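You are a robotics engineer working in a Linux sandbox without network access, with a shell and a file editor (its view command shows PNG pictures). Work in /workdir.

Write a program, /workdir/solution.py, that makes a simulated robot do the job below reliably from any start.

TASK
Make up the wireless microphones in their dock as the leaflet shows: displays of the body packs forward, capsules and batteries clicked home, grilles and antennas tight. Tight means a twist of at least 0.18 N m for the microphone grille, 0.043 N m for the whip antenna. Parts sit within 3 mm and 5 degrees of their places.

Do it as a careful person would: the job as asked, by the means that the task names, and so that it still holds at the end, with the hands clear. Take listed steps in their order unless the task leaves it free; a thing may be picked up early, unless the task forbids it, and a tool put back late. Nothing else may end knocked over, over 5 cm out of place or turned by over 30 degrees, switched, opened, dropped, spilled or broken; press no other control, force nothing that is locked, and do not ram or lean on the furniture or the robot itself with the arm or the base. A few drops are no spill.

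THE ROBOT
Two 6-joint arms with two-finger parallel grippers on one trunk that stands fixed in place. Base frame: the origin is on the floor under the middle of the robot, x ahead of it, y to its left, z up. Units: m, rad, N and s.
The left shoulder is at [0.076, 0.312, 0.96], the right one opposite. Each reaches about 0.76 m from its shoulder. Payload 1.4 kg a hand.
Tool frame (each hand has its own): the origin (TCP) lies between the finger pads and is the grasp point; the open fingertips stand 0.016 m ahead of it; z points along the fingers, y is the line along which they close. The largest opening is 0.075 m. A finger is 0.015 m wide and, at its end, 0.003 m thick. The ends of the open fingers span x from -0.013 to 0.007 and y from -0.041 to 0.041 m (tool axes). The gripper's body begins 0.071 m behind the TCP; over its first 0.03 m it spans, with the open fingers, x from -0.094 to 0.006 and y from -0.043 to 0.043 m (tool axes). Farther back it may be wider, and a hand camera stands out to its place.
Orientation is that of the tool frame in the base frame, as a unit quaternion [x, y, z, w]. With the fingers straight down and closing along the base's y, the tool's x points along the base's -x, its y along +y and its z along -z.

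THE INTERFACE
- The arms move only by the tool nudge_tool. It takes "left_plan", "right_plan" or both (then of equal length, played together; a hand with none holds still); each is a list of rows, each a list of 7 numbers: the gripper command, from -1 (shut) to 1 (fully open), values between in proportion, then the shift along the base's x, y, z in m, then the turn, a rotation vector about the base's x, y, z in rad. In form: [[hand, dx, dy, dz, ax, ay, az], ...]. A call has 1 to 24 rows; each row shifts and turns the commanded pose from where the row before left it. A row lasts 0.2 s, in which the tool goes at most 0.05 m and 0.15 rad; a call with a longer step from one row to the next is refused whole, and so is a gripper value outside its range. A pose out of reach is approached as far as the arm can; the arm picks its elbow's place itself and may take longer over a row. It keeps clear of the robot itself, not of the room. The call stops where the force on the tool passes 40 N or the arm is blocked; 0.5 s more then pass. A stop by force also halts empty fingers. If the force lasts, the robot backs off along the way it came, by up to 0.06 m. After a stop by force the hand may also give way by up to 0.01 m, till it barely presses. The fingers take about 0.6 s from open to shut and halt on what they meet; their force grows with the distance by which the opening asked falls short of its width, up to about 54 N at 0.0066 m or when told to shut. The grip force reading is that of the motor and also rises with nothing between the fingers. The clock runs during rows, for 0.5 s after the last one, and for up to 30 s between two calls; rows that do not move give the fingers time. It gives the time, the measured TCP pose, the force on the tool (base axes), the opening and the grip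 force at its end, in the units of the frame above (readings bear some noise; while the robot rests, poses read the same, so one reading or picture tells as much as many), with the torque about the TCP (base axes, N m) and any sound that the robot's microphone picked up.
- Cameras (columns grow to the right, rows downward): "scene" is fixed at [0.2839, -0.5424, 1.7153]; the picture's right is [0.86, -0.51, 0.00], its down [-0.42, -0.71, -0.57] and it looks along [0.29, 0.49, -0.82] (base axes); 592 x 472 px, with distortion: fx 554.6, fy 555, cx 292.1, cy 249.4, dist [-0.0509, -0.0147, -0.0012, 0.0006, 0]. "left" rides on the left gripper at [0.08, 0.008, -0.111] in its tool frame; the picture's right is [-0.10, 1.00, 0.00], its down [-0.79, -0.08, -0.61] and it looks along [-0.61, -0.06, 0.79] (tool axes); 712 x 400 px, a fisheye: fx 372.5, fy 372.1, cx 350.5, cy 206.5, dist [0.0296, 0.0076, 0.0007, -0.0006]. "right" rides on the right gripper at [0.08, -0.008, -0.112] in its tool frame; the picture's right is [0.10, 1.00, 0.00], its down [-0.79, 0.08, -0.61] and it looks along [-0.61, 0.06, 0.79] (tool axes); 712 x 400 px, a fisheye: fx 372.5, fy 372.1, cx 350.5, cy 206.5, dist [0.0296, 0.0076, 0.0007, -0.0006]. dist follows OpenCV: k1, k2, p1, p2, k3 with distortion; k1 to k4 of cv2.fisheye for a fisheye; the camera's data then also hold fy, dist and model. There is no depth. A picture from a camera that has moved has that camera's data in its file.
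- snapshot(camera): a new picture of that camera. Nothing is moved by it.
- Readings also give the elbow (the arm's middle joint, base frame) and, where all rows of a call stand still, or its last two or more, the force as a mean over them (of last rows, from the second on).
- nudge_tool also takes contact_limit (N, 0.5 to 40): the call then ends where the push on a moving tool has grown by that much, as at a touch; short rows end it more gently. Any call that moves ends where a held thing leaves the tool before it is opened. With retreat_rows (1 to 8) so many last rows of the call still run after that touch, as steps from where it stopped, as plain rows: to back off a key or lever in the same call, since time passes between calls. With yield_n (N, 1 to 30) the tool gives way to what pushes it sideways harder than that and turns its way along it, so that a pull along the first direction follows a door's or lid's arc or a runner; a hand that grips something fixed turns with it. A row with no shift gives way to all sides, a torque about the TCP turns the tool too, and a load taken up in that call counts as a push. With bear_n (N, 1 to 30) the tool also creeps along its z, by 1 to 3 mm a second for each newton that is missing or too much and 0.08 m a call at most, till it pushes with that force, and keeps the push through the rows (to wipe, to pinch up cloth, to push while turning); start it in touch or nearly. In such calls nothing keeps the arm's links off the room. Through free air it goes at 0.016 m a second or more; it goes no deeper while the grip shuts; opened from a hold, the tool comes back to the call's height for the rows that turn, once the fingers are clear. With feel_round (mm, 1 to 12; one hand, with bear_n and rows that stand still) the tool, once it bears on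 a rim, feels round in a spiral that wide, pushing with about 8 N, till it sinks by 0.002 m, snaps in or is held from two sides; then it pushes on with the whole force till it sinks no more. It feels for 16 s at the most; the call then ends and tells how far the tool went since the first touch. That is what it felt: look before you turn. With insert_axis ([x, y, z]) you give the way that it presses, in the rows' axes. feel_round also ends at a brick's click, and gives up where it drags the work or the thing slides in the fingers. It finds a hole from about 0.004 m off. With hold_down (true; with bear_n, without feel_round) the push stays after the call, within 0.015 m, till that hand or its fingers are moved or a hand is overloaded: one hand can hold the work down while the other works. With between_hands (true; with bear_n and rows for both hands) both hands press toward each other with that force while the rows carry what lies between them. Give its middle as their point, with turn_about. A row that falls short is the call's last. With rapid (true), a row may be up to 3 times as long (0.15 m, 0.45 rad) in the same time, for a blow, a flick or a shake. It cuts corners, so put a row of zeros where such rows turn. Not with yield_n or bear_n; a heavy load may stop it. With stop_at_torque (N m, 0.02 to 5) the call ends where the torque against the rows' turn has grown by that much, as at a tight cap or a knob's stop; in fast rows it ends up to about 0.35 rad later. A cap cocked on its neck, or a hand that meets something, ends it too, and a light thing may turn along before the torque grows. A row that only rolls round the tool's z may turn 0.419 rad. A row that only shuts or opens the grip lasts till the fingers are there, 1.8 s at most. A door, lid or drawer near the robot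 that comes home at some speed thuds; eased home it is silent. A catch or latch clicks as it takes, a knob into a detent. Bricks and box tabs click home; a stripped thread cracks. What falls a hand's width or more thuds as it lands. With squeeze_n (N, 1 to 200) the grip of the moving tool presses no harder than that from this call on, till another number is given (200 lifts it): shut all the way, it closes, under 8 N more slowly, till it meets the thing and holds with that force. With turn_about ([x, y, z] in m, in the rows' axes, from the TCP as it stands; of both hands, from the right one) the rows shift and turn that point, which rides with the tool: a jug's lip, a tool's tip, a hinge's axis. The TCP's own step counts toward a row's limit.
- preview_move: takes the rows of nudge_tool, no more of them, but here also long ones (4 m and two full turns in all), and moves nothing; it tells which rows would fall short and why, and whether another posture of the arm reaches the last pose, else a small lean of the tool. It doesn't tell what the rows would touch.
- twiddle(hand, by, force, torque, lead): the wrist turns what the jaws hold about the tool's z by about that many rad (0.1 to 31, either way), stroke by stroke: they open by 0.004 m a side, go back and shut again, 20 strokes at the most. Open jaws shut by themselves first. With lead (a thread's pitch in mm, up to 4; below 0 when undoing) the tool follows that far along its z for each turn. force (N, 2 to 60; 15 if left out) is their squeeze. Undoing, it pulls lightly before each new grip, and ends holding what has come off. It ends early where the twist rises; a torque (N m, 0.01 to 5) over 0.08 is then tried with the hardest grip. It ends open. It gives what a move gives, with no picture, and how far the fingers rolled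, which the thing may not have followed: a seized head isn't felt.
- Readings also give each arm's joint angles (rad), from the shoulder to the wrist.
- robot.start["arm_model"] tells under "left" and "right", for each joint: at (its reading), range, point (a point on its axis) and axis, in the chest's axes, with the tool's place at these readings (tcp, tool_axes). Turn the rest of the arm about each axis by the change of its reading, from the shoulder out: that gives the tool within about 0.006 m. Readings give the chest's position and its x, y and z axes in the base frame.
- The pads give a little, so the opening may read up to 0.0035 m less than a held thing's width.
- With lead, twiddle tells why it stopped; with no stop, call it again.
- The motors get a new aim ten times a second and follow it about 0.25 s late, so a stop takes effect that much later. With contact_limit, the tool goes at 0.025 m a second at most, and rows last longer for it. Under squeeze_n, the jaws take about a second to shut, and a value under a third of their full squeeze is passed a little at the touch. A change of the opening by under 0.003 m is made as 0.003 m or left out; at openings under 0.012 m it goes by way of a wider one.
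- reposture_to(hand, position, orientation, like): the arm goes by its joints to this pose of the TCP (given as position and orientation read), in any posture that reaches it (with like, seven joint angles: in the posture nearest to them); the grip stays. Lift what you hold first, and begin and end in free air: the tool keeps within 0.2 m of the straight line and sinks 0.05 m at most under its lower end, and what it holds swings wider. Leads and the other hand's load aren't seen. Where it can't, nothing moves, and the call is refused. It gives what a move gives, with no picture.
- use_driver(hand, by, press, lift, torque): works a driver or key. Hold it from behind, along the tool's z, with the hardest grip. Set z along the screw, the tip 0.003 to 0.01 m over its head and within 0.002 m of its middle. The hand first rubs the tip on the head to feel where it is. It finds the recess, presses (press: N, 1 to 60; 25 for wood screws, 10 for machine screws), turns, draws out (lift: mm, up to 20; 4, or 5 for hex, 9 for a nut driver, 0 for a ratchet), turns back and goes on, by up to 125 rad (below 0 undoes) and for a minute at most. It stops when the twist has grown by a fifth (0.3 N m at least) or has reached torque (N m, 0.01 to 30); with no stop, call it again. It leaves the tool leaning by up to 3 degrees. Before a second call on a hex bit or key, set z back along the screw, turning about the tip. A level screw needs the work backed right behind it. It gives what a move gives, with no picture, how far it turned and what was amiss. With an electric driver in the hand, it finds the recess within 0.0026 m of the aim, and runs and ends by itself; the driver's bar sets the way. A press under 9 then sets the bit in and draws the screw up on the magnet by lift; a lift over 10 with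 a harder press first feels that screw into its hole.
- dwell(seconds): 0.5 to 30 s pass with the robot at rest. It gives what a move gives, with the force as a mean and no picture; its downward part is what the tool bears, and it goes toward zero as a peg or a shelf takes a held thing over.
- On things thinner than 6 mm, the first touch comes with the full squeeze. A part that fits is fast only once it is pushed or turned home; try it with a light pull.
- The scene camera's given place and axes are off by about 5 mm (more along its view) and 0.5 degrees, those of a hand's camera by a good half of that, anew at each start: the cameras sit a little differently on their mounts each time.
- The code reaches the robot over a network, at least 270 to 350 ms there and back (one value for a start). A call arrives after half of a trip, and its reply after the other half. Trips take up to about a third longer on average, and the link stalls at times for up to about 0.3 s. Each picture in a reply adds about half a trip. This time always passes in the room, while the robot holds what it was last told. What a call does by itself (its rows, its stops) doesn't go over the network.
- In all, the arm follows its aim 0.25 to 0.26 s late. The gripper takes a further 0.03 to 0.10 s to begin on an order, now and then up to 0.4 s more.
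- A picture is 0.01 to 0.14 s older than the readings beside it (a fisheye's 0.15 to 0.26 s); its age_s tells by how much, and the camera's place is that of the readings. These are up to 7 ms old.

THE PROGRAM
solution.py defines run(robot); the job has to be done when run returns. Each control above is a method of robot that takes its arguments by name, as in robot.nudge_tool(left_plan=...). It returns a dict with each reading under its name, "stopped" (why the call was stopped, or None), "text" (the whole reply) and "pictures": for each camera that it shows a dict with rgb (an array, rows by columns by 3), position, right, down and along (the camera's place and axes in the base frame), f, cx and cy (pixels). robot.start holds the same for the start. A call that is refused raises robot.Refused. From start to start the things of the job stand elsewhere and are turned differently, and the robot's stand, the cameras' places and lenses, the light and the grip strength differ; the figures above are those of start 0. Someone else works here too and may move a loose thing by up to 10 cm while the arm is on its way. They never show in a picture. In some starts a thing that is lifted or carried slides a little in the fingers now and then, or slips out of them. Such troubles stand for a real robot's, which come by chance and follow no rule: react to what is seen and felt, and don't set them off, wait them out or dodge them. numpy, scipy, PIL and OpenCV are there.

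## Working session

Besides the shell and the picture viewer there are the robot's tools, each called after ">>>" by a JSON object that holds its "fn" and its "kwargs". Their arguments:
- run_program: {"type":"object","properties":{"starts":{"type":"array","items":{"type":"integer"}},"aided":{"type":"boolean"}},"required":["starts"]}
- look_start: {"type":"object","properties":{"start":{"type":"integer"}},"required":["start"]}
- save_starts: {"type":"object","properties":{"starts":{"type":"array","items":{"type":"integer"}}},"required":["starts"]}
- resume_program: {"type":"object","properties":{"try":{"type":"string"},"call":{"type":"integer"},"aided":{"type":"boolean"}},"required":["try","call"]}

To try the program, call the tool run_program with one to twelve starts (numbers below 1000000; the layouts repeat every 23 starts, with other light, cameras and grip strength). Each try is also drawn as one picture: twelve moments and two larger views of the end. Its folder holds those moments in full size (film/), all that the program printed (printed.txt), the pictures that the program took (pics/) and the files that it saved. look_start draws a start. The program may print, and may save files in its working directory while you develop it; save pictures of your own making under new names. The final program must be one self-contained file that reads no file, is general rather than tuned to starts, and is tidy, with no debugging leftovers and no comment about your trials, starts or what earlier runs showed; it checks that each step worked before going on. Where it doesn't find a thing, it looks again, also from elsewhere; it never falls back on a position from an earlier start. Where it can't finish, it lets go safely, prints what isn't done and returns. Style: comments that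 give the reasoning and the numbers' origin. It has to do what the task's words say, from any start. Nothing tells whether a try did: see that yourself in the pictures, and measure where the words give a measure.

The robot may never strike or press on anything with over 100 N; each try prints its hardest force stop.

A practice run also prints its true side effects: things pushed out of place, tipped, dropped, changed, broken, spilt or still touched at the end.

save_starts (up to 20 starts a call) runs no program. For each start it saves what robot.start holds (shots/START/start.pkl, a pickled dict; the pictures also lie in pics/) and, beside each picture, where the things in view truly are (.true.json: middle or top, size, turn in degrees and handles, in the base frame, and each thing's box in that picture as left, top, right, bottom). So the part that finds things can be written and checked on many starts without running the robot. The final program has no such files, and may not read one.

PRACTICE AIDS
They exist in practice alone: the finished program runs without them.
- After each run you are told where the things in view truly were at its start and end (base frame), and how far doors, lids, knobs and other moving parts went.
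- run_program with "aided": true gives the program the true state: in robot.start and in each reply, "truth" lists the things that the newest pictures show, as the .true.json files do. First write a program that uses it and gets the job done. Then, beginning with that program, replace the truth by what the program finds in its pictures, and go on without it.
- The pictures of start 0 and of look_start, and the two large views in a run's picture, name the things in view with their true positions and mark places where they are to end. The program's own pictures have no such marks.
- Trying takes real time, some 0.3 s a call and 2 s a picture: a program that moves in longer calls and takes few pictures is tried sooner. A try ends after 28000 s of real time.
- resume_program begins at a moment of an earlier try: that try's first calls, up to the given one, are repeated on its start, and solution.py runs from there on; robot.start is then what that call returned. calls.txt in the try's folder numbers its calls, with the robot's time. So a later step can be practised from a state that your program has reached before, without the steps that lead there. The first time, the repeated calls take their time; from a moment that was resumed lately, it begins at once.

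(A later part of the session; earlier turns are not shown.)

```bash
cd /workdir && cat src/g_skills.py
```

```text
# ----------------------------------------------------------------------------
# Seats: where each part belongs, and how it goes in
# ----------------------------------------------------------------------------
class Fit:
    """Heights are in mm above a part's final place: it first meets its seat at `entry`, is safe to let go
    below `release`, and is lowered to `landing` if it can be. `aim` is how exactly it has to be lined up,
    and `play` how far it can shift (mm) and lean (degrees) once it sits."""

    def __init__(self, entry, release, landing, squeeze, aim, play, **station):
        self.entry, self.release, self.landing, self.aim = entry * MM, release * MM, landing * MM, aim * MM
        self.squeeze, self.play, self.station = squeeze, spread_of(*play), {'gap': RELEASE_GAP, **station}
        self.stops = np.linspace(self.landing, max(self.release - 3 * MM, self.landing), 4)


RING_FIT, PACK_FIT = Fit(20, 11, 0, 15, 0.5, (0.3, 0.3)), Fit(36, 24, 0, 50, 0.5, (0.6, 0.7))
FITS = {
    HANDLE: Fit(36, 20, 0, 40, 0.8, (0.4, 0.4)), RED_RING: RING_FIT, BLUE_RING: RING_FIT,
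    CAPSULE: Fit(8, 4.5, 1.5, 35, 0.5, (0.3, 0.3), pushing=True),
    GRILLE: Fit(36, 6, 3, 30, 0.5, (0.3, 0.3)),
    BLACK_PACK: PACK_FIT, BEIGE_PACK: PACK_FIT,
    # On its short stud the antenna stands safely only once its thread has caught, so it is turned at once.
    ANTENNA: Fit(6, 3.9, 1.8, 15, 0.4, (0.15, 0.3), swing=3),
    # The antenna stands 6 mm from the battery's side, so the fingers can only start the battery in its slot.
    BATTERY: Fit(47.5, 38.5, 35.5, 30, 0.5, (0.3, 0.4), gap=5 * MM),
}


class Seat:
    def __init__(self, world, place_name, shape, below, at=(0, 0, 0)):
        self.world, self.shape, self.below, self.home = world, shape, below, shift(np.multiply(at, MM))
        self.name, self.fit, self.done = '%s %s' % (place_name, shape.name), FITS.get(shape), False
        self.clicked, self.turned = False, 0.0

    @property
    def part(self):
        return next((thing for thing in self.world.things if thing.seat is self), None)

    @property
    def base(self):
        if self.below.part is None:
            raise Trouble('the %s is not there' % self.below.shape.name)
        return self.below.part

    def at(self, height):
        """The pose of a part so high above its place."""
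        return self.base.T @ self.home @ shift(0, 0, height)

    def miss(self, thing):
        """How far a part's foot is off the seat's axis, how high it is above its place, and how much it leans."""
        local = inverse(self.at(0)) @ thing.T
        return np.hypot(*local[:2, 3]), local[2, 3], angle_between(local[:3, 2], UP)

    def sits(self):
        aside, height, lean = self.miss(self.part)
        return np.hypot(aside, max(height, 0)) < 3 * MM and lean < 5 * DEG

    def stations(self, thing, grasps=None):
        """Where the part is best let go, and else the highest place from which it slides home by itself."""
        fit = self.fit
        for height in np.unique(fit.stops[[0, -1]]):
            yield Station(self.world, thing, self.at(height), fit.entry - height + 0.02, grasps=grasps, **fit.station)


# ----------------------------------------------------------------------------
# Carrying things
# ----------------------------------------------------------------------------
IN_HAND = spread_of((1.2, 0.4, 1.2), (0.6, 1.5, 0.6))  # the jaws fix y; a part can slide and rock between them
SLIDE_IN_HAND = spread_of((7, 0, 7), (0, 12, 0))
WIGGLES = np.array([(0, 0), (0, -2), (0, 2), (2, 0), (-2, 0)]) * MM
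FULL_SQUEEZE = 200
WEIGHTS = {HANDLE: 1.4, BLACK_PACK: 0.8, BEIGE_PACK: 0.8}  # newtons, from the arm's sag; the rest weigh about 0.3
CLEAR_GRAIN = 1.4 * MM  # with larger pixels, a small part's pose is too unsure to plan on


class Hands:
    def __init__(self, world):
        self.world, self.seen = world, {}

    def travel(self, arm, q):
        """Go to a posture by a clear way."""
        route = self.world.route(arm, q)
        if route is None:
            raise Trouble('no clear way for the %s arm' % arm.side)
        arm.follow(route)

    def park(self, arm):
        if not arm.parked:
            self.travel(arm, arm.home)

    def go_and_view(self, arm, points, cost, busy=()):
        """Bring an arm's camera to where it sees the points. Gives whether it got there."""
        for q in islice(self.world.viewpoints(arm, np.array(points), cost, busy), 3):
            route = self.world.route(arm, q)
            if route:
                try:
                    arm.follow(route)
                    return True
                except Trouble as trouble:
                    print(trouble)
        return False

    def look_down_at(self, point, turn=0, away=0.22):
        """Bring a free hand's camera over a point, from a side chosen by chance. Gives that arm, or None."""
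        arms = sorted(self.world.arms, key=lambda arm: np.linalg.norm(BASE[arm.side] - point))
        side = self.world.rng.uniform(0, 2 * np.pi)
        for arm in (arm for arm in arms[::(-1) ** turn] if not arm.load):
            self.park(arm.partner)
            if self.go_and_view(arm, [point], lambda azimuth, elevation, distance: (
                    10 * np.abs(distance - away) + 2 * np.abs(elevation - 55 * DEG) - 0.5 * np.cos(azimuth - side))):
                return arm
        return None

    def tour(self, till_found, scatter=0.0):
        """Look over the table from each arm's overviews, or from postures scattered round them."""
        world = self.world
        side = np.mean([thing.middle[1] for thing in world.lost] or [0])
        for arm in world.arms[::1 if side >= 0 else -1]:
            self.park(arm.partner)
            for q in OVERVIEWS * MIRROR[arm.side] + scatter * world.rng.uniform(-1, 1, OVERVIEWS.shape):
                if till_found and not world.lost:
                    return
                clear = joint_room(q) > 0.05 and world.room(arm, q[None], arm.width, loaded=True)[0] > 0.025
                if route := clear and world.route(arm, q):
                    arm.follow(route)
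                    world.look(arm)

    def take_stock(self):
        """Look with the scene camera, then with the hands' from ever other places, till nothing is missing."""
        world, first = self.world, not self.world.things
        if first:
            world.look()  # the leaflet stands higher than the hands do at first
        for arm in world.arms:
            self.park(arm)
        world.look()
        self.tour(till_found=not first)
        for thing in world.lost:
            thing.fell = True
        for _ in range(8):
            spot = world.blind_spot() if world.lost and world.things else None
            if spot is not None and (arm := self.look_down_at(spot + 0.01 * UP)):
                world.look(arm)
        self.tour(till_found=True, scatter=0.3)

    def call_witness(self, arm, points, top, bottom):
        """A camera judges distance poorly, so the free hand's looks on from the side while the tool works between
        the poses `top` and `bottom` and backs off. Gives the arms that look."""
        busy = arm.joints(np.array([T @ shift(0, 0, -back) for T in (top, bottom) for back in (0, BACK_OFF)]))
        sight = points[0] - arm.camera.T[:3, 3]
        heading = np.arctan2(sight[1], sight[0])
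        came = self.go_and_view(arm.partner, points, lambda azimuth, elevation, distance: (
            10 * distance + 3 * np.cos(azimuth - heading) ** 2 + 2 * np.abs(elevation - 20 * DEG)), busy)
        return [arm.partner, arm] if came else [arm]

    def sees(self, arm, thing):
        """Whether a new picture shows a thing. One in a hand or a seat is followed if it has slid there."""
        self.seen = self.world.look(arm)
        length, share = self.seen.get(thing, (0, 0))
        if not thing.loose and thing.parent is not arm.partner and length > 8 and share < 0.65:
            share = max(share, self.world.retrace(arm, thing, thing.slide)[1])
        return length > 8 and share > 0.45

    def inspect(self, thing):
        """Look at a thing from close by, from up to three sides. One that none of them shows counts as lost."""
        for turn in range(3):
            arm = thing in self.world.things and self.look_down_at(thing.middle, turn, 0.19 + thing.shape.radius)
            if arm and self.sees(arm, thing):
                return
        self.lose(thing)
        raise Trouble('the %s is gone from its place' % thing.name)

    def clear_up(self, thing, grain=CLEAR_GRAIN):
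        """Inspect a loose thing whose pose is in doubt, or known only from coarser pictures. Gives whether it was."""
        unsure = thing.loose and thing.grain > grain
        for _ in range(3 * int(unsure)):
            self.inspect(thing)
            if thing.grain < np.inf:
                break
        thing.grain = min(thing.grain, grain)
        return unsure

    def expect(self, arm, thing):
        """Look at a thing that the hand is making for; someone may have moved it, or what it sits on."""
        was = thing.T
        missed = not self.sees(arm, thing) and (thing.loose or thing.root.grain == np.inf)
        if missed or np.linalg.norm(gap(thing.T, was) / spread_of(25, 25)) > 1:
            thing.root.grain = np.inf
            raise Trouble('the %s is not where it was thought to be' % thing.name)

    def lose(self, thing):
        """A part has fallen, with all that is on it. The dock can only have been moved, and keeps its parts."""
        if thing.shape is DOCK:
            return self.world.forget(thing)
        for rider in [t for t in self.world.things if t is thing or t.rides_on(thing)]:
            rider.hang_on(None, RESTING)
            rider.seat, rider.fell = None, True
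            self.world.forget(rider)

    def confirm(self, arm, thing):
        if not self.sees(arm, thing):
            self.inspect(thing)

    def slipped(self, arm):
        return arm.width < arm.load_width - 5 * MM

    def check_load(self, arm):
        """Make sure that the thing is still in the hand, and see how it lies there now."""
        thing = arm.load
        if self.slipped(arm):
            self.unload(arm)
            self.lose(thing)
            raise Trouble('the %s slipped out of the %s hand' % (thing.name, arm.side))
        thing.shake(1.5)
        self.sees(arm, thing)

    def approach(self, arm, thing, grasp, width, spare):
        """Bring the open jaws round a thing, looking again on the way in."""
        world, opening = self.world, min(width + spare, WIDEST)
        if abs(arm.width - opening) > 2 * MM:
            arm.open_to(opening)
        self.travel(arm, arm.joints(thing.T @ grasp @ shift(0, 0, -BACK_OFF)))
        for back, within in ((0.022, 2 * MM), (0, 1 * MM)):
            self.expect(arm, thing)
            T = thing.T @ grasp @ shift(0, 0, -back)
            path = arm.line(T)
            if joint_room(path).min() < 0.02 or world.room(arm, path, opening, low=True).min() < -1.5 * MM:
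                raise Trouble('the %s lies otherwise than planned for' % thing.name)
            arm.go(T, 0.5, within)
        if np.linalg.norm((arm.T - T)[:3, 3]) > 4 * MM:
            print('   miss', gap(arm.T, T) * 1e3, arm.force, tr(world, thing))  # DEV
            raise Trouble('the fingers did not get round the %s' % thing.name)

    def grip(self, arm, thing, width, squeeze, excess=3 * MM):
        arm.shut(squeeze)
        if not -5 * MM < arm.width - width < excess:
            arm.open_to(max(width, arm.width) + RELEASE_GAP)
            raise Trouble('the jaws did not close on the %s' % thing.name)

    def pick(self, arm, thing, start, g):
        """Take a thing from its station in grasp number g, and lift it."""
        grasp, width = start.grasps.T[g], start.grasps.width[g]
        as_it_lies = inverse(start.T) @ start.pose_for(self.world.arms.index(arm), g) @ grasp
        self.park(arm.partner)
        self.approach(arm, thing, as_it_lies, width, start.gap)
        self.grip(arm, thing, width, FITS[thing.shape].squeeze, start.gap if start.skewed else 3 * MM)
        # Closing centres the part and, unless it jams by its corners, turns it square to the pads; the rest stays as it lay.
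        miss = gap(inverse(arm.T) @ thing.T @ as_it_lies, np.eye(4)) * [1, 0, 1, 0, 1, 0]
        grasp = as_it_lies if arm.width > width + 3 * MM else grasp
        below, T = None if thing.loose else thing.parent, arm.T
        thing.rest_on(arm, small_move(miss) @ inverse(grasp), IN_HAND, np.zeros(3))
        thing.seat, thing.slide, arm.load, arm.load_width = None, SLIDE_IN_HAND, thing, arm.width
        arm.lag.carry(WEIGHTS.get(thing.shape, 0.3))
        if below and not self.creep(arm, lambda height: shift(0, 0, height) @ T, start.lift, 4):
            arm.follow([arm.joints(T)], free=False)
            thing.hang_on(below, IN_HAND)
            self.let_go(arm, start.gap)
            raise Trouble('the %s is stuck' % thing.name)
        arm.go(shift(0, 0, start.lift) @ T)
        self.check_load(arm)

    def creep(self, arm, tool, goal, most):
        """Slide the held thing up or down its seat to a height; `tool` gives the tool's pose for each height.

        At full reach one newton bends the arm by a centimetre and tilts the hand, which would jam the part. So the
        steps are short, and what they fall short by is made up for by a straight push, of `most` newtons at most.
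        A part that sticks is eased to each side in turn. Gives whether it got there.
        """
        def height():
            return place(arm.T, foot)[2] - place(tool(0), foot)[2]

        foot = arm.load.local[:3, 3]
        way, force, stalls = np.sign(goal - height()), 0.0, 0
        for _ in range(25):
            was, wiggle = height(), shift(arm.load.T[:3, :2] @ WIGGLES[stalls])
            step = way * min(8 * MM, abs(goal - was) + 1.5 * MM)
            T = wiggle @ tool(was + step)
            arm.follow([arm.joints(T)], speed=0.25, free=False, push=(force * UP, place(T, foot)))
            left, stalled = way * (goal - height()), way * (height() - was) < 1.5 * MM
            print('   creep %.1f' % force, 'to go %.1f' % (left * 1e3), gap(arm.T, tool(height())) * 1e3, tr(self.world, arm.load))  # DEV
            stalls += stalled and way * force > most / 2
            if left < 1.5 * MM or stalls == len(WIGGLES) or (stalled and (left < 4 * MM or not most)):
                break
            force = np.clip(force + 0.7 * (was + step - height()) * arm.stiffness_at(place(T, foot)), -most, most)
        return left < 4 * MM

    def tool_for(self, arm, T):
        """The tool pose that gives the held thing the pose T."""
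        return T @ inverse(arm.load.local)

    def held_grasp(self, arm):
        return Grasps([(inverse(arm.load.local), arm.load_width + MM, 0.0)])

    def carry_to(self, arm, T):
        """Bring the held thing to a pose in the air; if it has slid on the way, allow for that."""
        self.travel(arm, arm.joints(self.tool_for(arm, T)))
        self.check_load(arm)

    def unload(self, arm):
        print('   weight', arm.load and arm.load.name, arm.lag.estimate.x[arm.lag.weight])  # DEV
        arm.load = None
        arm.lag.carry(0)

    def back_off(self, arm):
        self.withdraw(arm, arm.T @ shift(0, 0, -BACK_OFF))

    def withdraw(self, arm, T):
        """Go straight toward a pose, as far as the arm reaches."""
        path = arm.line(T, arm.T)
        reachable = np.cumprod(joint_room(path) > 0).sum()
        arm.follow(path[:max(reachable, 1)], speed=0.5)

    def let_go(self, arm, spare):
        self.unload(arm)
        arm.open_to(arm.load_width + spare + 1.5 * MM)
        self.back_off(arm)
        arm.allow_for_strain()

    def put_down(self, arm, T, drop):
        """Set the held thing on the table; where the fingers would touch first, let it go `drop` above."""
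        thing = arm.load
        self.carry_to(arm, shift(0, 0, 0.03) @ T)
        arm.go(self.tool_for(arm, shift(0, 0, drop + 0.006) @ T), within=2 * MM)
        arm.follow(arm.line(self.tool_for(arm, shift(0, 0, drop - 0.002) @ T)), speed=0.2, free=False)
        thing.rest_on(None, shift(*(thing.T - T)[:2, 3], 0) @ T, RESTING)
        thing.shake(2)
        thing.fell = True
        self.let_go(arm, APPROACH_GAP / 2)
        self.confirm(arm, thing)

    def set_aside(self, arm, wanted=()):
        """Put the held thing down in one of the wanted poses or, if it lies in the hand unfit for that, wherever it can go."""
        world, thing = self.world, arm.load
        a, grasp = world.arms.index(arm), self.held_grasp(arm)
        tries = [(wanted, drop) for drop in (0, 2, 5)]
        for poses, drop in tries + [(world.places(thing), drop) for drop in (0, 3, 8)]:
            stops = [Station(world, thing, shift(0, 0, drop * MM) @ T, grasps=grasp, toll=toll_for(thing, T)) for T in poses]
            for stop in sorted(stops, key=lambda stop: stop.best()[a, 0]):
                if stop.best()[a, 0] < NO and stop.check().best()[a, 0] < NO:
                    return self.put_down(arm, shift(0, 0, -drop * MM) @ stop.pose_for(a, 0), drop * MM)
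        self.lay_down(arm)
        raise Trouble('the %s lay askew in the hand' % thing.name)

    def lay_down(self, arm):
        """Bring the held thing as low over the table as it goes, let it settle as it likes, and count it as lost."""
        world, thing = self.world, arm.load
        spots = np.unique(place(np.array(world.places(thing) or [thing.T]), [thing.shape.centre])[:, 0, :2].round(2), axis=0)
        outward = np.arctan2(*(spots - BASE[arm.side][:2]).T[::-1])
        tools = (shift(*spots.T, TABLE_Z) @ leaning(outward, np.arange(-20, 61, 10)[:, None] * DEG)).reshape(-1, 4, 4)
        lowest = place(tools, np.vstack([place(thing.local, thing.shape.skin), *FINGER_SKINS]))[..., 2].min(1)
        tools = shift(0, 0, TABLE_Z + 3 * MM - lowest) @ tools
        q = arm.joints(tools)
        cost = strain(q) + 200 * place(tools @ thing.local, [thing.shape.centre])[:, 0, 2]
        cost[world.room(arm, q, arm.width + APPROACH_GAP, low=True) < MM] = NO
        if cost.min() < NO:
            self.travel(arm, arm.joints(shift(0, 0, 0.03) @ tools[cost.argmin()]))
            arm.go(tools[cost.argmin()])
            self.lose(thing)
            self.let_go(arm, APPROACH_GAP)

    def plan(self, thing, seat):
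        """Legs that bring a thing to its seat. Between close neighbours the jaws open less."""
        stops = [Station(self.world, thing, T, toll=toll_for(thing, T)) for T in self.world.places(thing)]
        lift = 0.03 if thing.loose else FITS[thing.shape].entry + 0.01
        starts = [Station(self.world, thing, thing.T, lift, opening) for opening in (APPROACH_GAP, RELEASE_GAP)]
        return next((legs for goal in seat.stations(thing) for start in starts if (legs := plan_legs(start, goal, stops))), None)

    def spin_for(self, arm, seat):
        """The best turn about the seat's axis with which the held thing can go in, or None."""
        a = self.world.arms.index(arm)
        return next((inverse(goal.T) @ goal.pose_for(a, 0) for goal in seat.stations(arm.load, self.held_grasp(arm))
                     if goal.check().best()[a, 0] < NO), None)

    def fetch(self, things, seat):
        """Get one of the things into a hand that can seat it. Gives that arm and the part's spin on the seat, or None."""
        arms, stop = self.world.arms, []
        for _ in range(12):
            self.clear_up(seat.base.root)
            arm = next((arm for arm in arms if arm.load), None)
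            if arm:
                if arm.load in things and not stop and (spin := self.spin_for(arm, seat)) is not None:
                    return arm, spin
                self.set_aside(arm, stop)
                continue
            thing, legs = next(((t, legs) for t in things for legs in [self.plan(t, seat)] if legs), (things[0], None))
            if self.clear_up(thing, CLEAR_GRAIN if legs else CLEAR_GRAIN / 2):
                continue
            if not legs:
                return None
            a, g, start, end = legs[0]
            print('  legs', [(arms[l[0]].side, int(np.rint(TILTS[l[1] % len(TILTS)] / DEG)), int(l[1] // len(TILTS)), round(float(l[2].best()[l[0], l[1]]), 1), round(float(l[3].best()[l[0], l[1]]), 1)) for l in legs])  # DEV
            self.pick(arms[a], thing, start, g)
            things, stop = [thing], [end.T] * (len(legs) > 1)
        raise Trouble('the %s took too many grasps' % seat.shape.name)
```

```bash
cd /workdir && cat src/h_fitting.py src/i_job.py
```

```text
# ----------------------------------------------------------------------------
# Fitting parts: setting them in, pressing them home, screwing them tight
# ----------------------------------------------------------------------------
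HOVER = 6 * MM
# Where to aim, try by try, when a part lands on the rim of its seat: twice at the middle, then round it.
HOPS = [(0, 0)] * 2 + [(radius * MM * np.cos(a), radius * MM * np.sin(a))
                       for radius, first in ((1.1, 0), (2.0, 30)) for a in (first + np.array([0, 120, 240, 60, 180, 300])) * DEG]


class Fitter(Hands):
    def landing(self, arm, mouth):
        """Turns of turntable, shoulder and elbow that bring the held thing's foot to a point, and how far off
        it would land, sideways and outward, if the shoulder turned alone."""
        foot = arm.load.T[:3, 3]
        J = arm.jacobian_at(foot)[:, :3]
        turns = np.linalg.solve(J, mouth - foot)
        across = J - np.outer(J[:, 1], J[2] / J[2, 1])
        return turns, (np.linalg.norm(across, axis=0) * np.abs(turns))[[0, 2]]

    def line_up(self, arm, mouth, within):
        """Trim single joints till the shoulder alone would set the held thing's foot on a point.

        Each joint that moves adds its own stick and slip, so the last millimetres are left to just one.
        """
        for _ in range(10):
            turns, miss = self.landing(arm, mouth)
            if miss.max() < within:
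                return True
            foot = arm.load.T[:3, 3]
            rise, change = arm.jacobian_at(foot)[2], np.zeros(6)
            change[[0, 2]] = turns[[0, 2]] * (miss > within)
            height = foot[2] - mouth[2] + rise @ change
            if not 3 * MM < height < 10 * MM:
                change[1] = (HOVER - height) / rise[1]
            arm.trim(change)
        return False

    def relax(self, arm):
        """Stop pushing, and stay."""
        arm.follow([arm.q], free=False)
        arm.allow_for_strain()

    def watch(self, arm, eyes, seat):
        """Look at the held thing and its seat with each of these arms' cameras."""
        shares = []
        for eye in eyes:
            self.sees(eye, arm.load)
            length, share = self.seen.get(seat.base, (0, 0))
            shares += [share] * int(length > 8)
        if max(shares, default=1) < 0.45:
            seat.base.root.grain = np.inf
            raise Trouble('the %s is not where it was thought to be' % seat.base.name)

    def hover(self, arm, eyes, seat, spin, hop):
        """Line the held thing up over its seat, till new pictures ask for no more than a trifle."""
        thing, fit, askew = arm.load, seat.fit, True
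        for _ in range(4):
            if askew:
                arm.go(self.tool_for(arm, seat.at(fit.entry + HOVER) @ spin), 0.3, 2 * MM, thing.local[:3, 3])
            self.watch(arm, eyes, seat)
            mouth = place(seat.at(fit.entry - MM), (*hop, 0))
            was = self.landing(arm, mouth)[1].max()
            askew = np.abs(gap(thing.T, seat.at(0) @ spin)[3:]).max() > 1.5 * DEG or was > 10 * MM
            if not askew and self.line_up(arm, mouth, fit.aim) and was < 4 * fit.aim:
                break

    def lowest_stop(self, arm, seat, spin):
        """How far the hand can follow the thing into its seat and still back off, the way that it lies in the fingers now."""
        tools = self.tool_for(arm, seat.at(seat.fit.stops) @ spin)
        there, *after = ((joint_room(q) > 0) & (self.world.room(arm, q, arm.width, low=True) > -MM)
                         for q in arm.joints(tools @ shift(0, 0, -BACK_OFF * np.array([[0], [0.5], [1]]))))
        if not there.any():
            raise Trouble('the %s has turned in the hand' % arm.load.name)
        return seat.fit.stops[np.argmax(there * (1 + sum(after)))]

    def insert(self, arm, seat, spin):
        """Set the held thing into its seat, so far that it can be let go."""
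        thing, fit = arm.load, seat.fit
        deep = fit.entry - fit.landing > 0.01

        def tool(height):
            return self.tool_for(arm, seat.at(height) @ spin)

        self.carry_to(arm, seat.at(fit.entry + 0.02) @ spin)
        mouth = place(seat.at(fit.entry), [(0, 0, 0), (0, 0, 0.008)])
        eyes = self.call_witness(arm, mouth, tool(fit.entry), tool(self.lowest_stop(arm, seat, spin)))
        self.watch(arm, eyes, seat)
        for hop in HOPS:
            self.lowest_stop(arm, seat, spin)
            self.hover(arm, eyes, seat, spin, hop)
            print('   hop', np.array(hop) * 1e3, 'lined up', gap(thing.T, seat.at(fit.entry) @ spin) * 1e3, tr(self.world, thing))  # DEV
            bottom = self.lowest_stop(arm, seat, spin)
            for _ in range(3):
                turns = self.landing(arm, seat.at(fit.entry - 0.005)[:3, 3])[0]
                arm.trim(np.eye(6)[1] * turns[1])
                if seat.miss(thing)[1] < fit.entry - 0.003:
                    break
            print('   set in', gap(thing.T, seat.at(fit.entry) @ spin) * 1e3, tr(self.world, thing))  # DEV
            # A part that slips off under a push sends the hand diving, so only one in a deep seat gets pushed.
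            if bottom < seat.miss(thing)[1] < fit.entry - 2.5 * MM:
                self.creep(arm, tool, bottom, 3 * deep)
            if seat.miss(thing)[1] < fit.release:
                self.relax(arm)
                thing.shake(1)
                seat.base.jolt(1)
                self.watch(arm, eyes, seat)
                aside, height, _ = seat.miss(thing)
                print('   seen', gap(thing.T, seat.at(fit.landing) @ spin) * 1e3, tr(self.world, thing, seat.base))  # DEV
                # That a part has gone down a deep seat says more than pictures of a strained hand do.
                if aside < (7 if deep else 2.5) * MM and height < fit.release:
                    return
            if seat.miss(thing)[1] < fit.entry - 0.01 and not self.creep(arm, tool, fit.entry, 3):
                raise Trouble('the %s is stuck' % seat.name)
            self.withdraw(arm, shift(0, 0, fit.entry + HOVER - seat.miss(thing)[1]) @ arm.T)
            arm.allow_for_strain()
            seat.base.shake(1)
            self.check_load(arm)
        raise Trouble('the %s did not go in' % seat.name)

    def leave_in(self, arm, seat, spin, height):
        """Let go of a part that comes to rest in its seat at about that height; it may also stick or slide on."""
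        thing = arm.load
        thing.seat, thing.slide = seat, spread_of((0, 0, max(seat.miss(thing)[1] / MM, 4) / 2), 0)
        thing.rest_on(seat.base, seat.home @ shift(0, 0, height) @ spin, seat.fit.play, seat.home[:3, 3])
        thing.loosen(0.3 * thing.slide)
        seat.base.jolt(0.7)
        self.let_go(arm, seat.fit.station['gap'])
        self.confirm(arm, thing)

    def press(self, arm, tool, point):
        """Bear straight down with a point of the tool from the pose `tool`, ever harder, till a click is heard."""
        top = place(tool, point)

        def height():
            return place(arm.T, point)[2]

        def bear(forces, z):
            T = shift(0, 0, z - top[2]) @ tool
            arm.follow([arm.joints(T)] * len(forces), speed=0.25, free=False, rest=2,
                       push=[(-force * UP, place(T, point)) for force in forces])

        force, most = 0.0, min(28, hardest_push(arm.side, arm.q, point))
        for _ in range(30):
            was = height()
            bear([force], was - 4 * MM)
            print('   press %.1f' % force, (place(arm.T, point) - top) * 1e3, arm.force, arm.heard)  # DEV
            slid = np.linalg.norm((place(arm.T, point) - top)[:2]) > 9 * MM
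            stalled = was - height() < 1.5 * MM
            if self.clicked(arm) or slid or (stalled and force == most):
                break
            force = min(force + 2 * stalled, most)
        bear(np.linspace(force, 0, 4)[1:], height() + 0.3 * MM * force)
        arm.allow_for_strain()
        return self.clicked(arm)

    def clicked(self, arm):
        return 'snap' in arm.heard or 'click' in arm.heard

    def press_with_fingertips(self, seat):
        world, thing = self.world, seat.part
        station = Station(world, thing, seat.at(0), seat.miss(thing)[1] + 0.02, 0, PRESSES[thing.shape], pushing=True).check()
        if station.cost.min() == NO:
            raise Trouble('no hand can press the %s' % seat.name)
        a, v, g = np.unravel_index(station.cost.argmin(), station.cost.shape)
        arm, above = world.arms[a], inverse(station.T) @ station.poses[v] @ station.grasps.T[g]
        print('   press with', arm.side, 'tilt %.0f' % (TILTS[g % len(TILTS)] / DEG), 'cost %.1f' % station.cost.min())  # DEV
        self.park(arm.partner)
        arm.shut(10)

        def tool(lift):
            # When the catch gives, the tips slip back toward the arm, so they start beyond the middle.
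            T = seat.at(seat.miss(thing)[1] + lift) @ above
            return shift(2.5 * MM * unit(T[:3, 2] * [1, 1, 0])) @ T

        self.travel(arm, arm.joints(tool(0.015) @ shift(0, 0, -0.03)))
        self.expect(arm, thing)
        top = place(thing.T, [(0, 0, thing.shape.size[2])])
        for eye in self.call_witness(arm, top, tool(0.003), tool(-seat.miss(thing)[1]))[:-1]:
            world.look(eye)
        arm.go(tool(0.003), within=1.5 * MM, point=FINGER_EDGE)
        for eye in world.arms:
            world.look(eye)
        arm.go(tool(0.002), within=1 * MM, point=FINGER_EDGE)
        arm.heard = ''
        clicked = self.press(arm, tool(-PRESS_HOVER), FINGER_EDGE)
        sunk = place(inverse(seat.at(thing.shape.size[2])) @ arm.T, FINGER_EDGE)[2]
        thing.origin = shift(0, 0, (0 if clicked else max(sunk, 0)) - seat.miss(thing)[1]) @ thing.origin
        thing.loosen(spread_of((0, 0, 2), 0))
        thing.jolt(1)
        arm.go(shift(0, 0, 0.012) @ arm.T)
        self.back_off(arm)
        arm.allow_for_strain()
        arm.open_to(0.05)
        self.confirm(arm, thing)
        return clicked


class Strokes:
    """A hand that stands round an upright part and turns it clockwise, a swing at a time. It may lean on it `along` a direction."""
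    LEAN, GIVE = 4 * DEG, 18 * MM  # how far a microphone gives way in its socket, and the hand at most

    def __init__(self, hands, thing, along):
        self.middle, self.give = thing.middle, np.r_[self.GIVE * along, self.LEAN * np.cross(UP, along)]
        swings = [widest_swing(hands.world, arm, thing, self.leant(1)) for arm in hands.world.arms]
        a = np.argmin([swing[0] for swing in swings])
        if swings[a][0] == NO:
            raise Trouble('no hand can turn the %s' % thing.name)
        arm, (_, g, self.low, self.high, self.door) = hands.world.arms[a], swings[a]
        self.hands, self.arm, self.thing, self.heading = hands, arm, thing, self.door
        self.grasp, self.width = TURNING[thing.shape].T[g], TURNING[thing.shape].width[g]
        print('   strokes', arm.side, 'tilt %.0f' % (TILTS[g % len(TILTS)] / DEG), 'cost %.1f' % swings[a][0], np.array(swings[a][2:]) / DEG)  # DEV
        hands.park(arm.partner)
        hands.approach(arm, thing, rot_z(self.door) @ self.grasp, self.width, SWING_GAP)
        # A look from each end of the swing teaches the estimate this arm's errors there.
        for end in (self.low, self.high):
            self.axis = thing.T
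            self.swing_to(end)
            hands.expect(arm, thing)
        self.axis, self.give[:3] = thing.T, 0.008 * along
        self.middle = place(self.axis, (0, 0, self.grasp[2, 3]))
        # The friction of shoulder and elbow swamps the twist, except where the swing hardly moves them.
        headings = np.linspace(self.low, max(self.low, self.high - 35 * DEG), 14)
        q = arm.joints(self.axis @ rot_z(headings + np.array([[-DEG], [DEG]])) @ self.grasp)
        self.gauge = headings[np.abs(q[1] - q[0])[:, 1:3].sum(1).argmin()]

    def leant(self, share):
        """How the part has given way under this share of the force on it."""
        return shift(self.middle) @ small_move(share * self.give) @ shift(-self.middle)

    def swing_to(self, heading, share=0, **options):
        headings = np.linspace(self.heading, heading, int(abs(heading - self.heading) / (6 * DEG)) + 2)[1:]
        self.heading = heading
        self.arm.follow(self.arm.joints(self.leant(share) @ self.axis @ rot_z(headings) @ self.grasp), **options)

    def bear(self, force, shares):
        """Take up these shares of a force in turn, going along with the part as it gives way."""
        T = self.axis @ rot_z(self.heading) @ self.grasp
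        self.arm.follow([self.arm.joints(self.leant(share) @ T) for share in shares], free=False,
                        push=[(share * force, place(self.leant(share), self.middle)) for share in shares])

    def lean_on(self, force):
        """Take up a force and read off how far the hand goes along. Gives the options for swinging under it."""
        self.bear(force, (0.3, 0.6, 1))
        aside = self.give[:3] + (self.arm.T - self.arm.tool(self.arm.goal))[:3, 3] * [1, 1, 0]
        self.give[:3] = unit(aside) * min(np.linalg.norm(aside), self.GIVE)
        return {'share': 1, 'push': (force, self.middle + self.give[:3])}

    def stroke(self, squeeze, gauged=True, force=None):
        """Gives the twist that the arm reads on the way. The squeeze limits it: the pads slip first.

        With a `force`, the hand leans on the part meanwhile.
        """
        arm, twist = self.arm, None
        self.swing_to(self.high)
        self.hands.grip(arm, self.thing, self.width, squeeze)
        leaning_on = {} if force is None else self.lean_on(force)
        if gauged:
            self.swing_to(self.gauge, speed=0.8, free=False, rest=2, **leaning_on)
            twist = (arm.torque + np.cross(arm.T[:3, 3] - place(arm.T @ inverse(self.grasp), (0, 0, self.grasp[2, 3])), arm.force))[2]
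        if self.heading > self.low:
            self.swing_to(self.low, speed=0.8, free=False, rest=1, **leaning_on)
        print('   stroke sq %.0f' % squeeze, force, 'twist %.2f end %.2f' % (twist or 0, arm.torque[2]), 'give', self.give[:2] * 1e3, 'miss', gap(arm.T, arm.tool(arm.goal)) * 1e3, tr(self.hands.world, self.thing, self.thing.parent, self.thing.parent.parent))  # DEV
        if leaning_on:
            self.bear(force, (0.6, 0.3, 0))
        arm.open_to(self.width + SWING_GAP)
        self.thing.seat.turned += self.high - self.low
        return twist

    def leave(self):
        self.swing_to(self.door)
        self.hands.back_off(self.arm)


# ----------------------------------------------------------------------------
# The job
# ----------------------------------------------------------------------------
TURN = 2 * np.pi
THREAD = 3 * TURN
# The squeezes for running a part down and for tightening it, and the twist that has to be read: what the task
# asks for, and as much again as such a reading is unsure.
SCREWS = {GRILLE: (10, FULL_SQUEEZE, 0.18 + 0.08), ANTENNA: (6, 30, 0.043 + 0.04)}
ATTEMPTS = 8


class Job(Mover):
    def __init__(self, robot):
        super().__init__(World(robot))
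        world = self.world
        self.dock = Seat(world, 'the', DOCK, None)
        channels = ('CH1', 'CH2', 'CH3', 'CH4')
        # The seats in the leaflet's order. Their places are measured from parts that sit home.
        handles = [Seat(world, name, HANDLE, self.dock, (*xy, 10)) for name, xy in zip(channels, SOCKETS)]
        packs = [Seat(world, name, shape, self.dock, (x, y + 0.5, 10))
                 for name, shape, (x, y) in zip(channels[2:], (BLACK_PACK, BEIGE_PACK), POCKETS)]

        def pair(shapes, below, at):
            return [Seat(world, seat.name[:3], shape, seat, at) for shape, seat in zip(shapes, below)]

        self.seats = ([self.dock] + handles + pair((RED_RING, BLUE_RING), handles, (0, 0, 135))
                      + pair([CAPSULE] * 2, handles, (0, 0, 155.5)) + pair([GRILLE] * 2, handles, (0, 0, 147))
                      + packs + pair([ANTENNA] * 2, packs, (22, 0, 82.5)) + pair([BATTERY] * 2, packs, (-8.8, 0, 33.6)))
        self.missing = set()  # what a whole search has not found

    def loose(self, seat):
        return [thing for thing in self.world.all(seat.shape) if thing.seat is None]

    def outlook(self, seats):
        """The cost of the hardest of these seats if they are filled in turn, with no loose part in the way."""
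        world, worst = self.world, 0
        spare = [t for t in world.things if t.seat is None and t.shape in FITS]
        with world.supposing(dict.fromkeys(spare)):
            for seat in seats:
                thing = next((t for t in spare if t.shape is seat.shape and t.seat is None), None)
                if thing and seat.below.part and not seat.part and worst < NO:
                    worst = max(worst, next((cost for goal in seat.stations(thing) if (cost := goal.check().cost.min()) < NO), NO))
                    thing.seat, thing.parent = seat, seat.base
                    thing.move_to(seat.at(0))
                    world.things.append(thing)
        return worst

    def bring_within_reach(self, seat):
        """Slide the dock a little if this seat is out of the hands' reach. It is drawn by an empty pocket, so
        before a pack goes in, all later seats are thought of too."""
        later = self.seats[self.seats.index(seat):]
        for seats in ([later] if seat.shape in (BLACK_PACK, BEIGE_PACK) else []) + [[seat]]:
            if self.outlook(seats) < NO:
                return
            self.clear_hands(put_down=True)
            if self.drag(self.dock.part, partial(self.outlook, seats), DOCK_PULLS):
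                break
        if self.outlook([seat]) == NO:
            raise NoWay('no hand reaches its place')

    def take_up(self, seat):
        """Get a loose part into a hand that can seat it. Gives that arm and the part's spin on the seat."""
        for _ in range(6):
            loose = sorted(self.loose(seat), key=lambda t: np.linalg.norm(t.middle - seat.at(0)[:3, 3]))
            if not loose:
                raise Trouble('it is nowhere to be seen')
            self.bring_within_reach(seat)
            if taken := self.fetch(loose, seat):
                return taken
            if not self.make_way(loose, seat):
                break
        raise NoWay('no grasp brings it to its place')

    def mount(self, seat):
        """Bring a loose part to its seat and leave it there. A capsule is clicked home while still held."""
        arm, spin = self.take_up(seat)
        arm.heard, thing, height = '', arm.load, seat.fit.landing
        try:
            self.insert(arm, seat, spin)
        except Trouble:
            # A part that is stuck in its seat, or has slipped into it, is best left there and looked at.
            aside, above, _ = seat.miss(thing)
            if arm.load and aside < 7 * MM and above < seat.fit.entry + (0.015 if self.slipped(arm) else -0.008):
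                self.relax(arm)
                self.leave_in(arm, seat, spin, height)
            raise
        if seat.shape is CAPSULE:
            seat.clicked = self.clicked(arm) or self.press(arm, self.tool_for(arm, seat.at(height) @ spin), thing.local[:3, 3])
            height = 0
        elif seat.shape is ANTENNA:
            self.park(arm.partner)
            spins = spin @ rot_z(-np.arange(5, 31, 5) * DEG)
            arm.follow(arm.joints(self.tool_for(arm, seat.at(height - MM) @ spins)), speed=0.6, free=False)
            spin = spins[-1]
        self.leave_in(arm, seat, spin, height)

    def screw(self, seat):
        """Run a part down its thread lightly, then turn it hard till two strokes have read the twist that it needs.

        Its pocket holds a pack, but a handle spins freely in its socket. Leant on at the grille, it binds there
        with ten times the force. The hand leans along the dock and bears down, so that this neither tips nor slides.
        """
        light, firm, wanted = SCREWS[seat.shape]
        along = self.dock.part.T[:3, 0] * (seat.shape is GRILLE)
        strokes = Strokes(self, seat.part, along)
        while seat.turned + 2 * (strokes.high - strokes.low) < 0.85 * THREAD:
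            strokes.stroke(light, gauged=False)
        friction = np.clip(np.mean([strokes.stroke(light) for _ in range(2)]), 0.02, 0.1)
        tight, start = 0, seat.turned
        while tight < 2 and seat.turned < start + 2.5 * TURN:
            newtons = 7 if seat.turned < 1.25 * THREAD else 9
            force = newtons * (along - 1.15 * UP) if along.any() else None
            tight += strokes.stroke(firm, force=force) - friction > wanted and seat.turned > THREAD
        strokes.leave()
        seat.part.origin = shift(0, 0, -seat.miss(seat.part)[1]) @ seat.part.origin
        seat.part.loosen(spread_of((0, 0, 1), 0))
        seat.base.jolt(2.5)
        self.confirm(strokes.arm, seat.part)
        if tight < 2:
            raise Trouble('the %s did not come tight' % seat.name)

    def complete(self, seat):
        if seat is self.dock:
            if not self.world.all(DOCK):
                raise Trouble('it is nowhere to be seen')
            self.world.all(DOCK)[0].seat = seat
            return
        if seat.below.part is None and seat.below is not self.dock:
            self.complete(seat.below)
        self.clear_up(seat.base.root)
        if seat.part is None:
            seat.clicked, seat.turned = False, 0.0
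            self.mount(seat)
        if seat.shape in PRESSES:
            seat.clicked = seat.clicked or self.press_with_fingertips(seat)
            if not seat.clicked:
                raise Trouble('the %s did not click' % seat.name)
        elif seat.shape in SCREWS:
            self.screw(seat)
        elif not seat.sits():
            # No click or twist vouches for this part, and one view may mislead.
            self.inspect(seat.part)
            if not seat.sits():
                seat.part.seat = None
                raise Trouble('the %s does not sit in its place' % seat.name)
        print('   result', np.array(seat.miss(seat.part)) / [MM, MM, DEG], vs_truth(self.world, seat.part))  # DEV

    def clear_hands(self, put_down=False):
        """After trouble: let go of what is only gripped, lift what is held, and bring both arms home."""
        world = self.world
        for turn, arm in product(range(4), world.arms):
            try:
                if arm.grip == -1 and not arm.load:
                    arm.open_to(arm.width + RELEASE_GAP + 1.5 * MM)
                if turn < 1 + bool(arm.load):
                    continue
                if arm.load and (put_down or not arm.parked):
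                    self.check_load(arm)
                    if world.room(arm, arm.q[None], arm.width, loaded=True)[0] < 3 * MM:
                        T = arm.T
                        self.creep(arm, lambda height, T=T: shift(0, 0, height) @ T, 0.04, 3)
                    if put_down:
                        self.set_aside(arm)
                self.park(arm)
            except Trouble as trouble:
                print(trouble)

    def attend_to(self, seat):
        """Make a few attempts at a seat. What has gone astray might stand in the way, so it is sought first."""
        world = self.world
        for arm in world.arms:
            arm.reserve = 0
        attempts = ATTEMPTS
        while attempts > 0:
            print('== %s  t=%.0f' % (seat.name, self.world.robot.t))  # DEV
            try:
                if set(world.lost) - self.missing or not (seat.part or self.loose(seat)):
                    self.take_stock()
                    self.missing = set(world.lost)
                self.complete(seat)
                seat.done = True
                checkpoint(self.world.robot, self)  # DEV
                return
            except Trouble as trouble:
                print('%s: %s' % (seat.name, trouble))
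                attempts -= 3 if isinstance(trouble, NoWay) else 1
                self.clear_hands()
                world.look()
        self.clear_hands(put_down=True)

    def ready_for(self, seat):
        """Nothing goes over a part that isn't in place yet."""
        earlier = self.seats[:self.seats.index(seat)]
        return all(other.done for other in earlier if other is seat.below or (seat.shape is GRILLE and other.below is seat.below))

    def review(self):
        """Look once more at each part that shows. What is gone from its place has to be done again."""
        for seat in self.seats[1:]:
            try:
                if seat.done and seat.part and seat.shape in (GRILLE, ANTENNA, BATTERY):
                    self.inspect(seat.part)
            except Trouble as trouble:
                print(trouble)
            seat.done = seat.done and seat.part is not None

    def work(self):
        for _ in range(2):
            for seat in self.seats:
                if not seat.done and self.ready_for(seat):
                    self.attend_to(seat)
            self.review()
            if all(seat.done for seat in self.seats):
                break
        self.clear_hands(put_down=True)
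        for seat in self.seats:
            if not seat.done:
                print('not done:', seat.name)
```

```bash
cd /workdir && cat src/h_making_way.py
```

```text
# ----------------------------------------------------------------------------
# Making way, where no grasp brings a part to its seat
# ----------------------------------------------------------------------------
FINGERTIP = np.array([1.5, 0, 16.5]) * MM
HOLLOWS = {DOCK: [brick((x - 33.5, x + 33.5), (y - 12.5, y + 16.4), (10, 99), HOLE) for x, y in POCKETS],
           **dict.fromkeys((RED_RING, BLUE_RING), [tube(13.5, -99, 99, HOLE)])}
PART_PULLS, DOCK_PULLS = (0.08, 0.14, 0.2, 0.26), (0.04, 0.07, 0.1, 0.14)
SKEWED = {'gap': 26 * MM, 'skews': np.array([-45, -30, -15, 15, 30, 45]) * DEG}


def trailed(thing, hitch, pull):
    """The poses of a thing, from first to last, while a point of it is pulled along. It swings behind that point as a trailer does."""
    poses, inertia = [thing.T], (0.75 * thing.shape.radius) ** 2
    for k in range(8):
        at = hitch + pull * k / 8
        lever = (at - place(poses[-1], thing.shape.centre)) * [1, 1, 0]
        poses.append(shift(at + pull / 8) @ rot_z(np.cross(lever, pull / 8)[2] / (inertia + lever @ lever)) @ shift(-at) @ poses[-1])
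    return np.array(poses)


class Mover(Fitter):
    def relocate(self, thing, spots, distance):
        """Put a loose thing down so far from these spots, if need be by a grasp that isn't square to it. Gives whether it could be."""
        world = self.world
        places = [T for T in world.places(thing) if np.linalg.norm((T[:3, 3] - spots)[:, :2], axis=1).min() > distance]
        stops = [Station(world, thing, shift(0, 0, 5 * MM) @ T, toll=toll_for(thing, T)) for T in places]
        for options in ({}, {'gap': RELEASE_GAP}, SKEWED) * bool(stops):
            start = Station(world, thing, thing.T, **options).check()
            while (cost := start.best() + start.grasps.cost + [stop.best() for stop in stops]).min() < NO:
                s, a, g = np.unravel_index(cost.argmin(), cost.shape)
                if stops[s].checked:
                    print('  relocate', thing.name, list(options), '%.1f' % cost.min(), world.arms[a].side, TILTS[g % len(TILTS)] / DEG, g // len(TILTS), start.cost[a, :, g].argmin())  # DEV
                    self.pick(world.arms[a], thing, start, g)
                    self.set_aside(world.arms[a], places)
                    return True
                stops[s].check()
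        return False

    def move_blocker(self, thing, seat, shapes):
        """Put aside one of the fewest parts of these shapes that keep a thing from its seat. Gives whether there was one."""
        def works_without(parts):
            with self.world.supposing(dict.fromkeys(parts)):
                return self.plan(thing, seat)

        def distance(part):
            return np.linalg.norm(part.middle - spots, axis=1).min()

        spots = np.array([thing.middle, seat.at(0)[:3, 3]])
        parts = [t for t in self.world.things if t.loose and t.shape in shapes and t is not thing and distance(t) < 0.3]
        if not works_without(parts):
            return False
        for part in sorted(parts, key=distance, reverse=True):
            if len(parts) > 1 and works_without(set(parts) - {part}):
                parts.remove(part)
        return any(self.clear_up(part) or self.relocate(part, spots, 0.22) for part in parts)

    def hooks(self, thing):
        """Ways to set the shut fingertips into a hollow of a thing or behind it, as (arm, tool pose, hitch), the best first.

        Rolled on its side, the hand keeps its camera off the table and so reaches farther than for a grasp.
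        """
        world, found, hollows = self.world, [], HOLLOWS.get(thing.shape, [])
        top = place(thing.T, thing.shape.skin)[:, 2].max()
        hitches = place(thing.T, [solid.centre for solid in hollows or [thing.shape]])
        beyonds = np.array([0, 7]) if hollows else np.arange(15, 70, 6)

        def room(arm, q):
            points, thick = world.skin(arm, arm.frames(q), 0)
            points = place(inverse(thing.T), points)
            own = np.max([thing.shape.distance(points)] + [-hollow.distance(points) for hollow in hollows], 0) - thick
            return np.minimum(own.min(1), world.room(arm, q, 0, instead={thing: None}, low=True, partner=(arm.partner.home, WIDEST)))

        for arm, hitch in product(world.arms, hitches):
            outward = np.arctan2(*(hitch - BASE[arm.side])[1::-1])
            for heading in outward + np.arange(-60, 61, 20) * DEG:
                tilt, roll, beyond, depth = (a.ravel() for a in np.meshgrid(
                    np.r_[0:50:15, 50:74:3] * DEG, np.array([-90, -60, 0, 60, 90]) * DEG, beyonds * MM, np.array([4, 6, 9, 15]) * MM))
                tools = (shift(*hitch[:2], top) @ rot_z(heading) @ shift(beyond, 0, -depth) @ leaning(0, tilt)
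                         @ rot_z(roll) @ shift(-FINGERTIP))
                q = arm.joints(tools)
                cost = strain(q) - 200 * depth + 20 * beyond + tilt
                usable = np.nonzero(np.isfinite(cost))[0]
                if len(usable):
                    cost[usable[room(arm, q[usable]) < 0]] = NO
                found += [(cost.min(), arm, tools[cost.argmin()], hitch)] * int(cost.min() < NO)
        return [hook[1:] for hook in sorted(found, key=lambda hook: hook[0])]

    def plan_drag(self, thing, outlook, lengths):
        """The best (outlook, arm, tool pose, pull, the thing's last pose) among the shortest pulls that make `outlook()` finite."""
        world, hooks = self.world, self.hooks(thing)
        others = [(t.shape, t.T) for t in world.things if t.root is not thing]
        table = CELLS[world.bare][:, :2]

        def hand_is_clear(arm, tool, pull, poses):
            for share, T in zip(np.linspace(0, 1, 5), poses[::2]):
                q = arm.joints(shift(share * pull + np.outer([0, 0.03], UP)) @ tool)
                with world.supposing({thing: T}):
                    if strain(q).max() == NO or world.room(
                            arm, q, 0, instead={thing: None}, low=True, partner=(arm.partner.home, WIDEST)).min() < 0:
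                        return False
            return True

        for length in lengths:
            plans = []
            for angle, hitch in product(np.arange(0, 360, 15) * DEG, np.unique([hook[2] for hook in hooks], axis=0)):
                pull = length * rot_z(angle)[:3, 0]
                poses = trailed(thing, hitch, pull)
                room = nearest(place(poses, thing.shape.skin), np.zeros(len(thing.shape.skin)), others)
                if room.min() < min(room[0] - MM, 0.008) or not inside(table, place(poses[-1], thing.shape.centre)[:2], 0.05):
                    continue
                # A solid thing follows only when the fingers draw it toward the wrist.
                hook = next(((arm, tool) for arm, tool, at in hooks if np.array_equal(at, hitch)
                             and (thing.shape in HOLLOWS or angle_between(-pull, tool[:3, 2] * [1, 1, 0]) < 20 * DEG)
                             and hand_is_clear(arm, tool, pull, poses)), None)
                with world.supposing({thing: poses[-1]}):
                    plans += [(outlook(), *hook, pull, poses[-1])] if hook else []
            best = min(plans, key=lambda plan: plan[0], default=[NO])
            hooks and print('  drag', thing.name, len(hooks), length, np.array([plan[0] for plan in plans]))  # DEV
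            if best[0] < NO:
                break
        return best

    def drag(self, thing, outlook, lengths):
        """Slide a thing over the table to where `outlook()` is least. Gives whether there was a way to."""
        cost, *plan = self.plan_drag(thing, outlook, lengths)
        if cost == NO:
            return False
        arm, tool, pull, end = plan
        hook, travel = inverse(thing.T) @ tool, end @ inverse(thing.T)
        print('  drag', arm.side, 'tilt %.0f' % (np.arccos(-tool[2, 2]) / DEG), 'roll %.0f' % (arm.joints(tool)[5] / DEG), place(tool, FINGERTIP) * 1e3, pull * 1e3, gap(end, thing.T) * 1e3, tr(self.world, thing))  # DEV
        self.park(arm.partner)
        arm.shut(10)
        self.travel(arm, arm.joints(shift(0, 0, 0.03) @ tool))
        for lift in (0.02, 0.012):
            self.expect(arm, thing)
            tool = shift(place(thing.T, place(hook, FINGERTIP)) - place(tool, FINGERTIP)) @ tool
            arm.go(shift(0, 0, lift) @ tool, within=1.5 * MM, point=FINGERTIP)
        # The soft arm would ride up over the thing and lag behind its aim, so it bears down and ahead.
        force = 4 * (unit(pull) - UP) if thing.shape is DOCK else -1.2 * UP
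        shares = np.r_[0, 0, np.linspace(0, 1, int(np.linalg.norm(pull) / 0.008)), 1]
        tools, firmness = shift(np.outer(shares, pull)) @ tool, np.r_[0, 0.5, np.ones(len(shares) - 4), 0.5, 0]
        thing.move_to(travel @ thing.T)
        thing.grain = np.inf
        thing.shake(10)
        arm.follow(arm.joints(tools), speed=0.2, free=False, push=[(k * force, place(T, FINGERTIP)) for k, T in zip(firmness, tools)])
        print('   dragged', gap(arm.T, tools[-1]) * 1e3)  # DEV
        self.relax(arm)
        self.withdraw(arm, shift(0, 0, 0.035) @ arm.T)
        arm.open_to(0.03)
        self.clear_up(thing)
        print('   now', gap(thing.T, end) * 1e3, tr(self.world, thing))  # DEV
        return True

    def make_way(self, things, seat):
        """Move a part that stands in the way, else one of the things itself, else the dock. Gives whether anything was done."""
        world, dock = self.world, seat.base.root

        def grasp_cost(thing):
            return min(Station(world, thing, thing.T, **options).check().cost.min() + toll
                       for options, toll in (({}, 0), (SKEWED, 2)))

        def drag_cost(thing):
            cost = grasp_cost(thing)
            return cost if cost < NO else 5 + self.plan_drag(thing, partial(grasp_cost, thing), PART_PULLS[:2])[0]

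        def dock_is_in_the_way(thing):
            with world.supposing({t: None for t in world.things if t.root is dock}):
                return drag_cost(thing) < NO

        # An antenna is hard to take up from the table, so it leaves its holder only as the last resort.
        remedies = (lambda thing: self.move_blocker(thing, seat, set(GRASPS) - {ANTENNA}),
                    lambda thing: self.relocate(thing, thing.middle[None], 0.1),
                    lambda thing: self.drag(thing, partial(grasp_cost, thing), PART_PULLS),
                    lambda thing: dock_is_in_the_way(thing) and self.drag(dock, partial(drag_cost, thing), DOCK_PULLS),
                    lambda thing: self.move_blocker(thing, seat, GRASPS))
        return any(remedy(thing) for remedy in remedies for thing in things if thing.loose)
```

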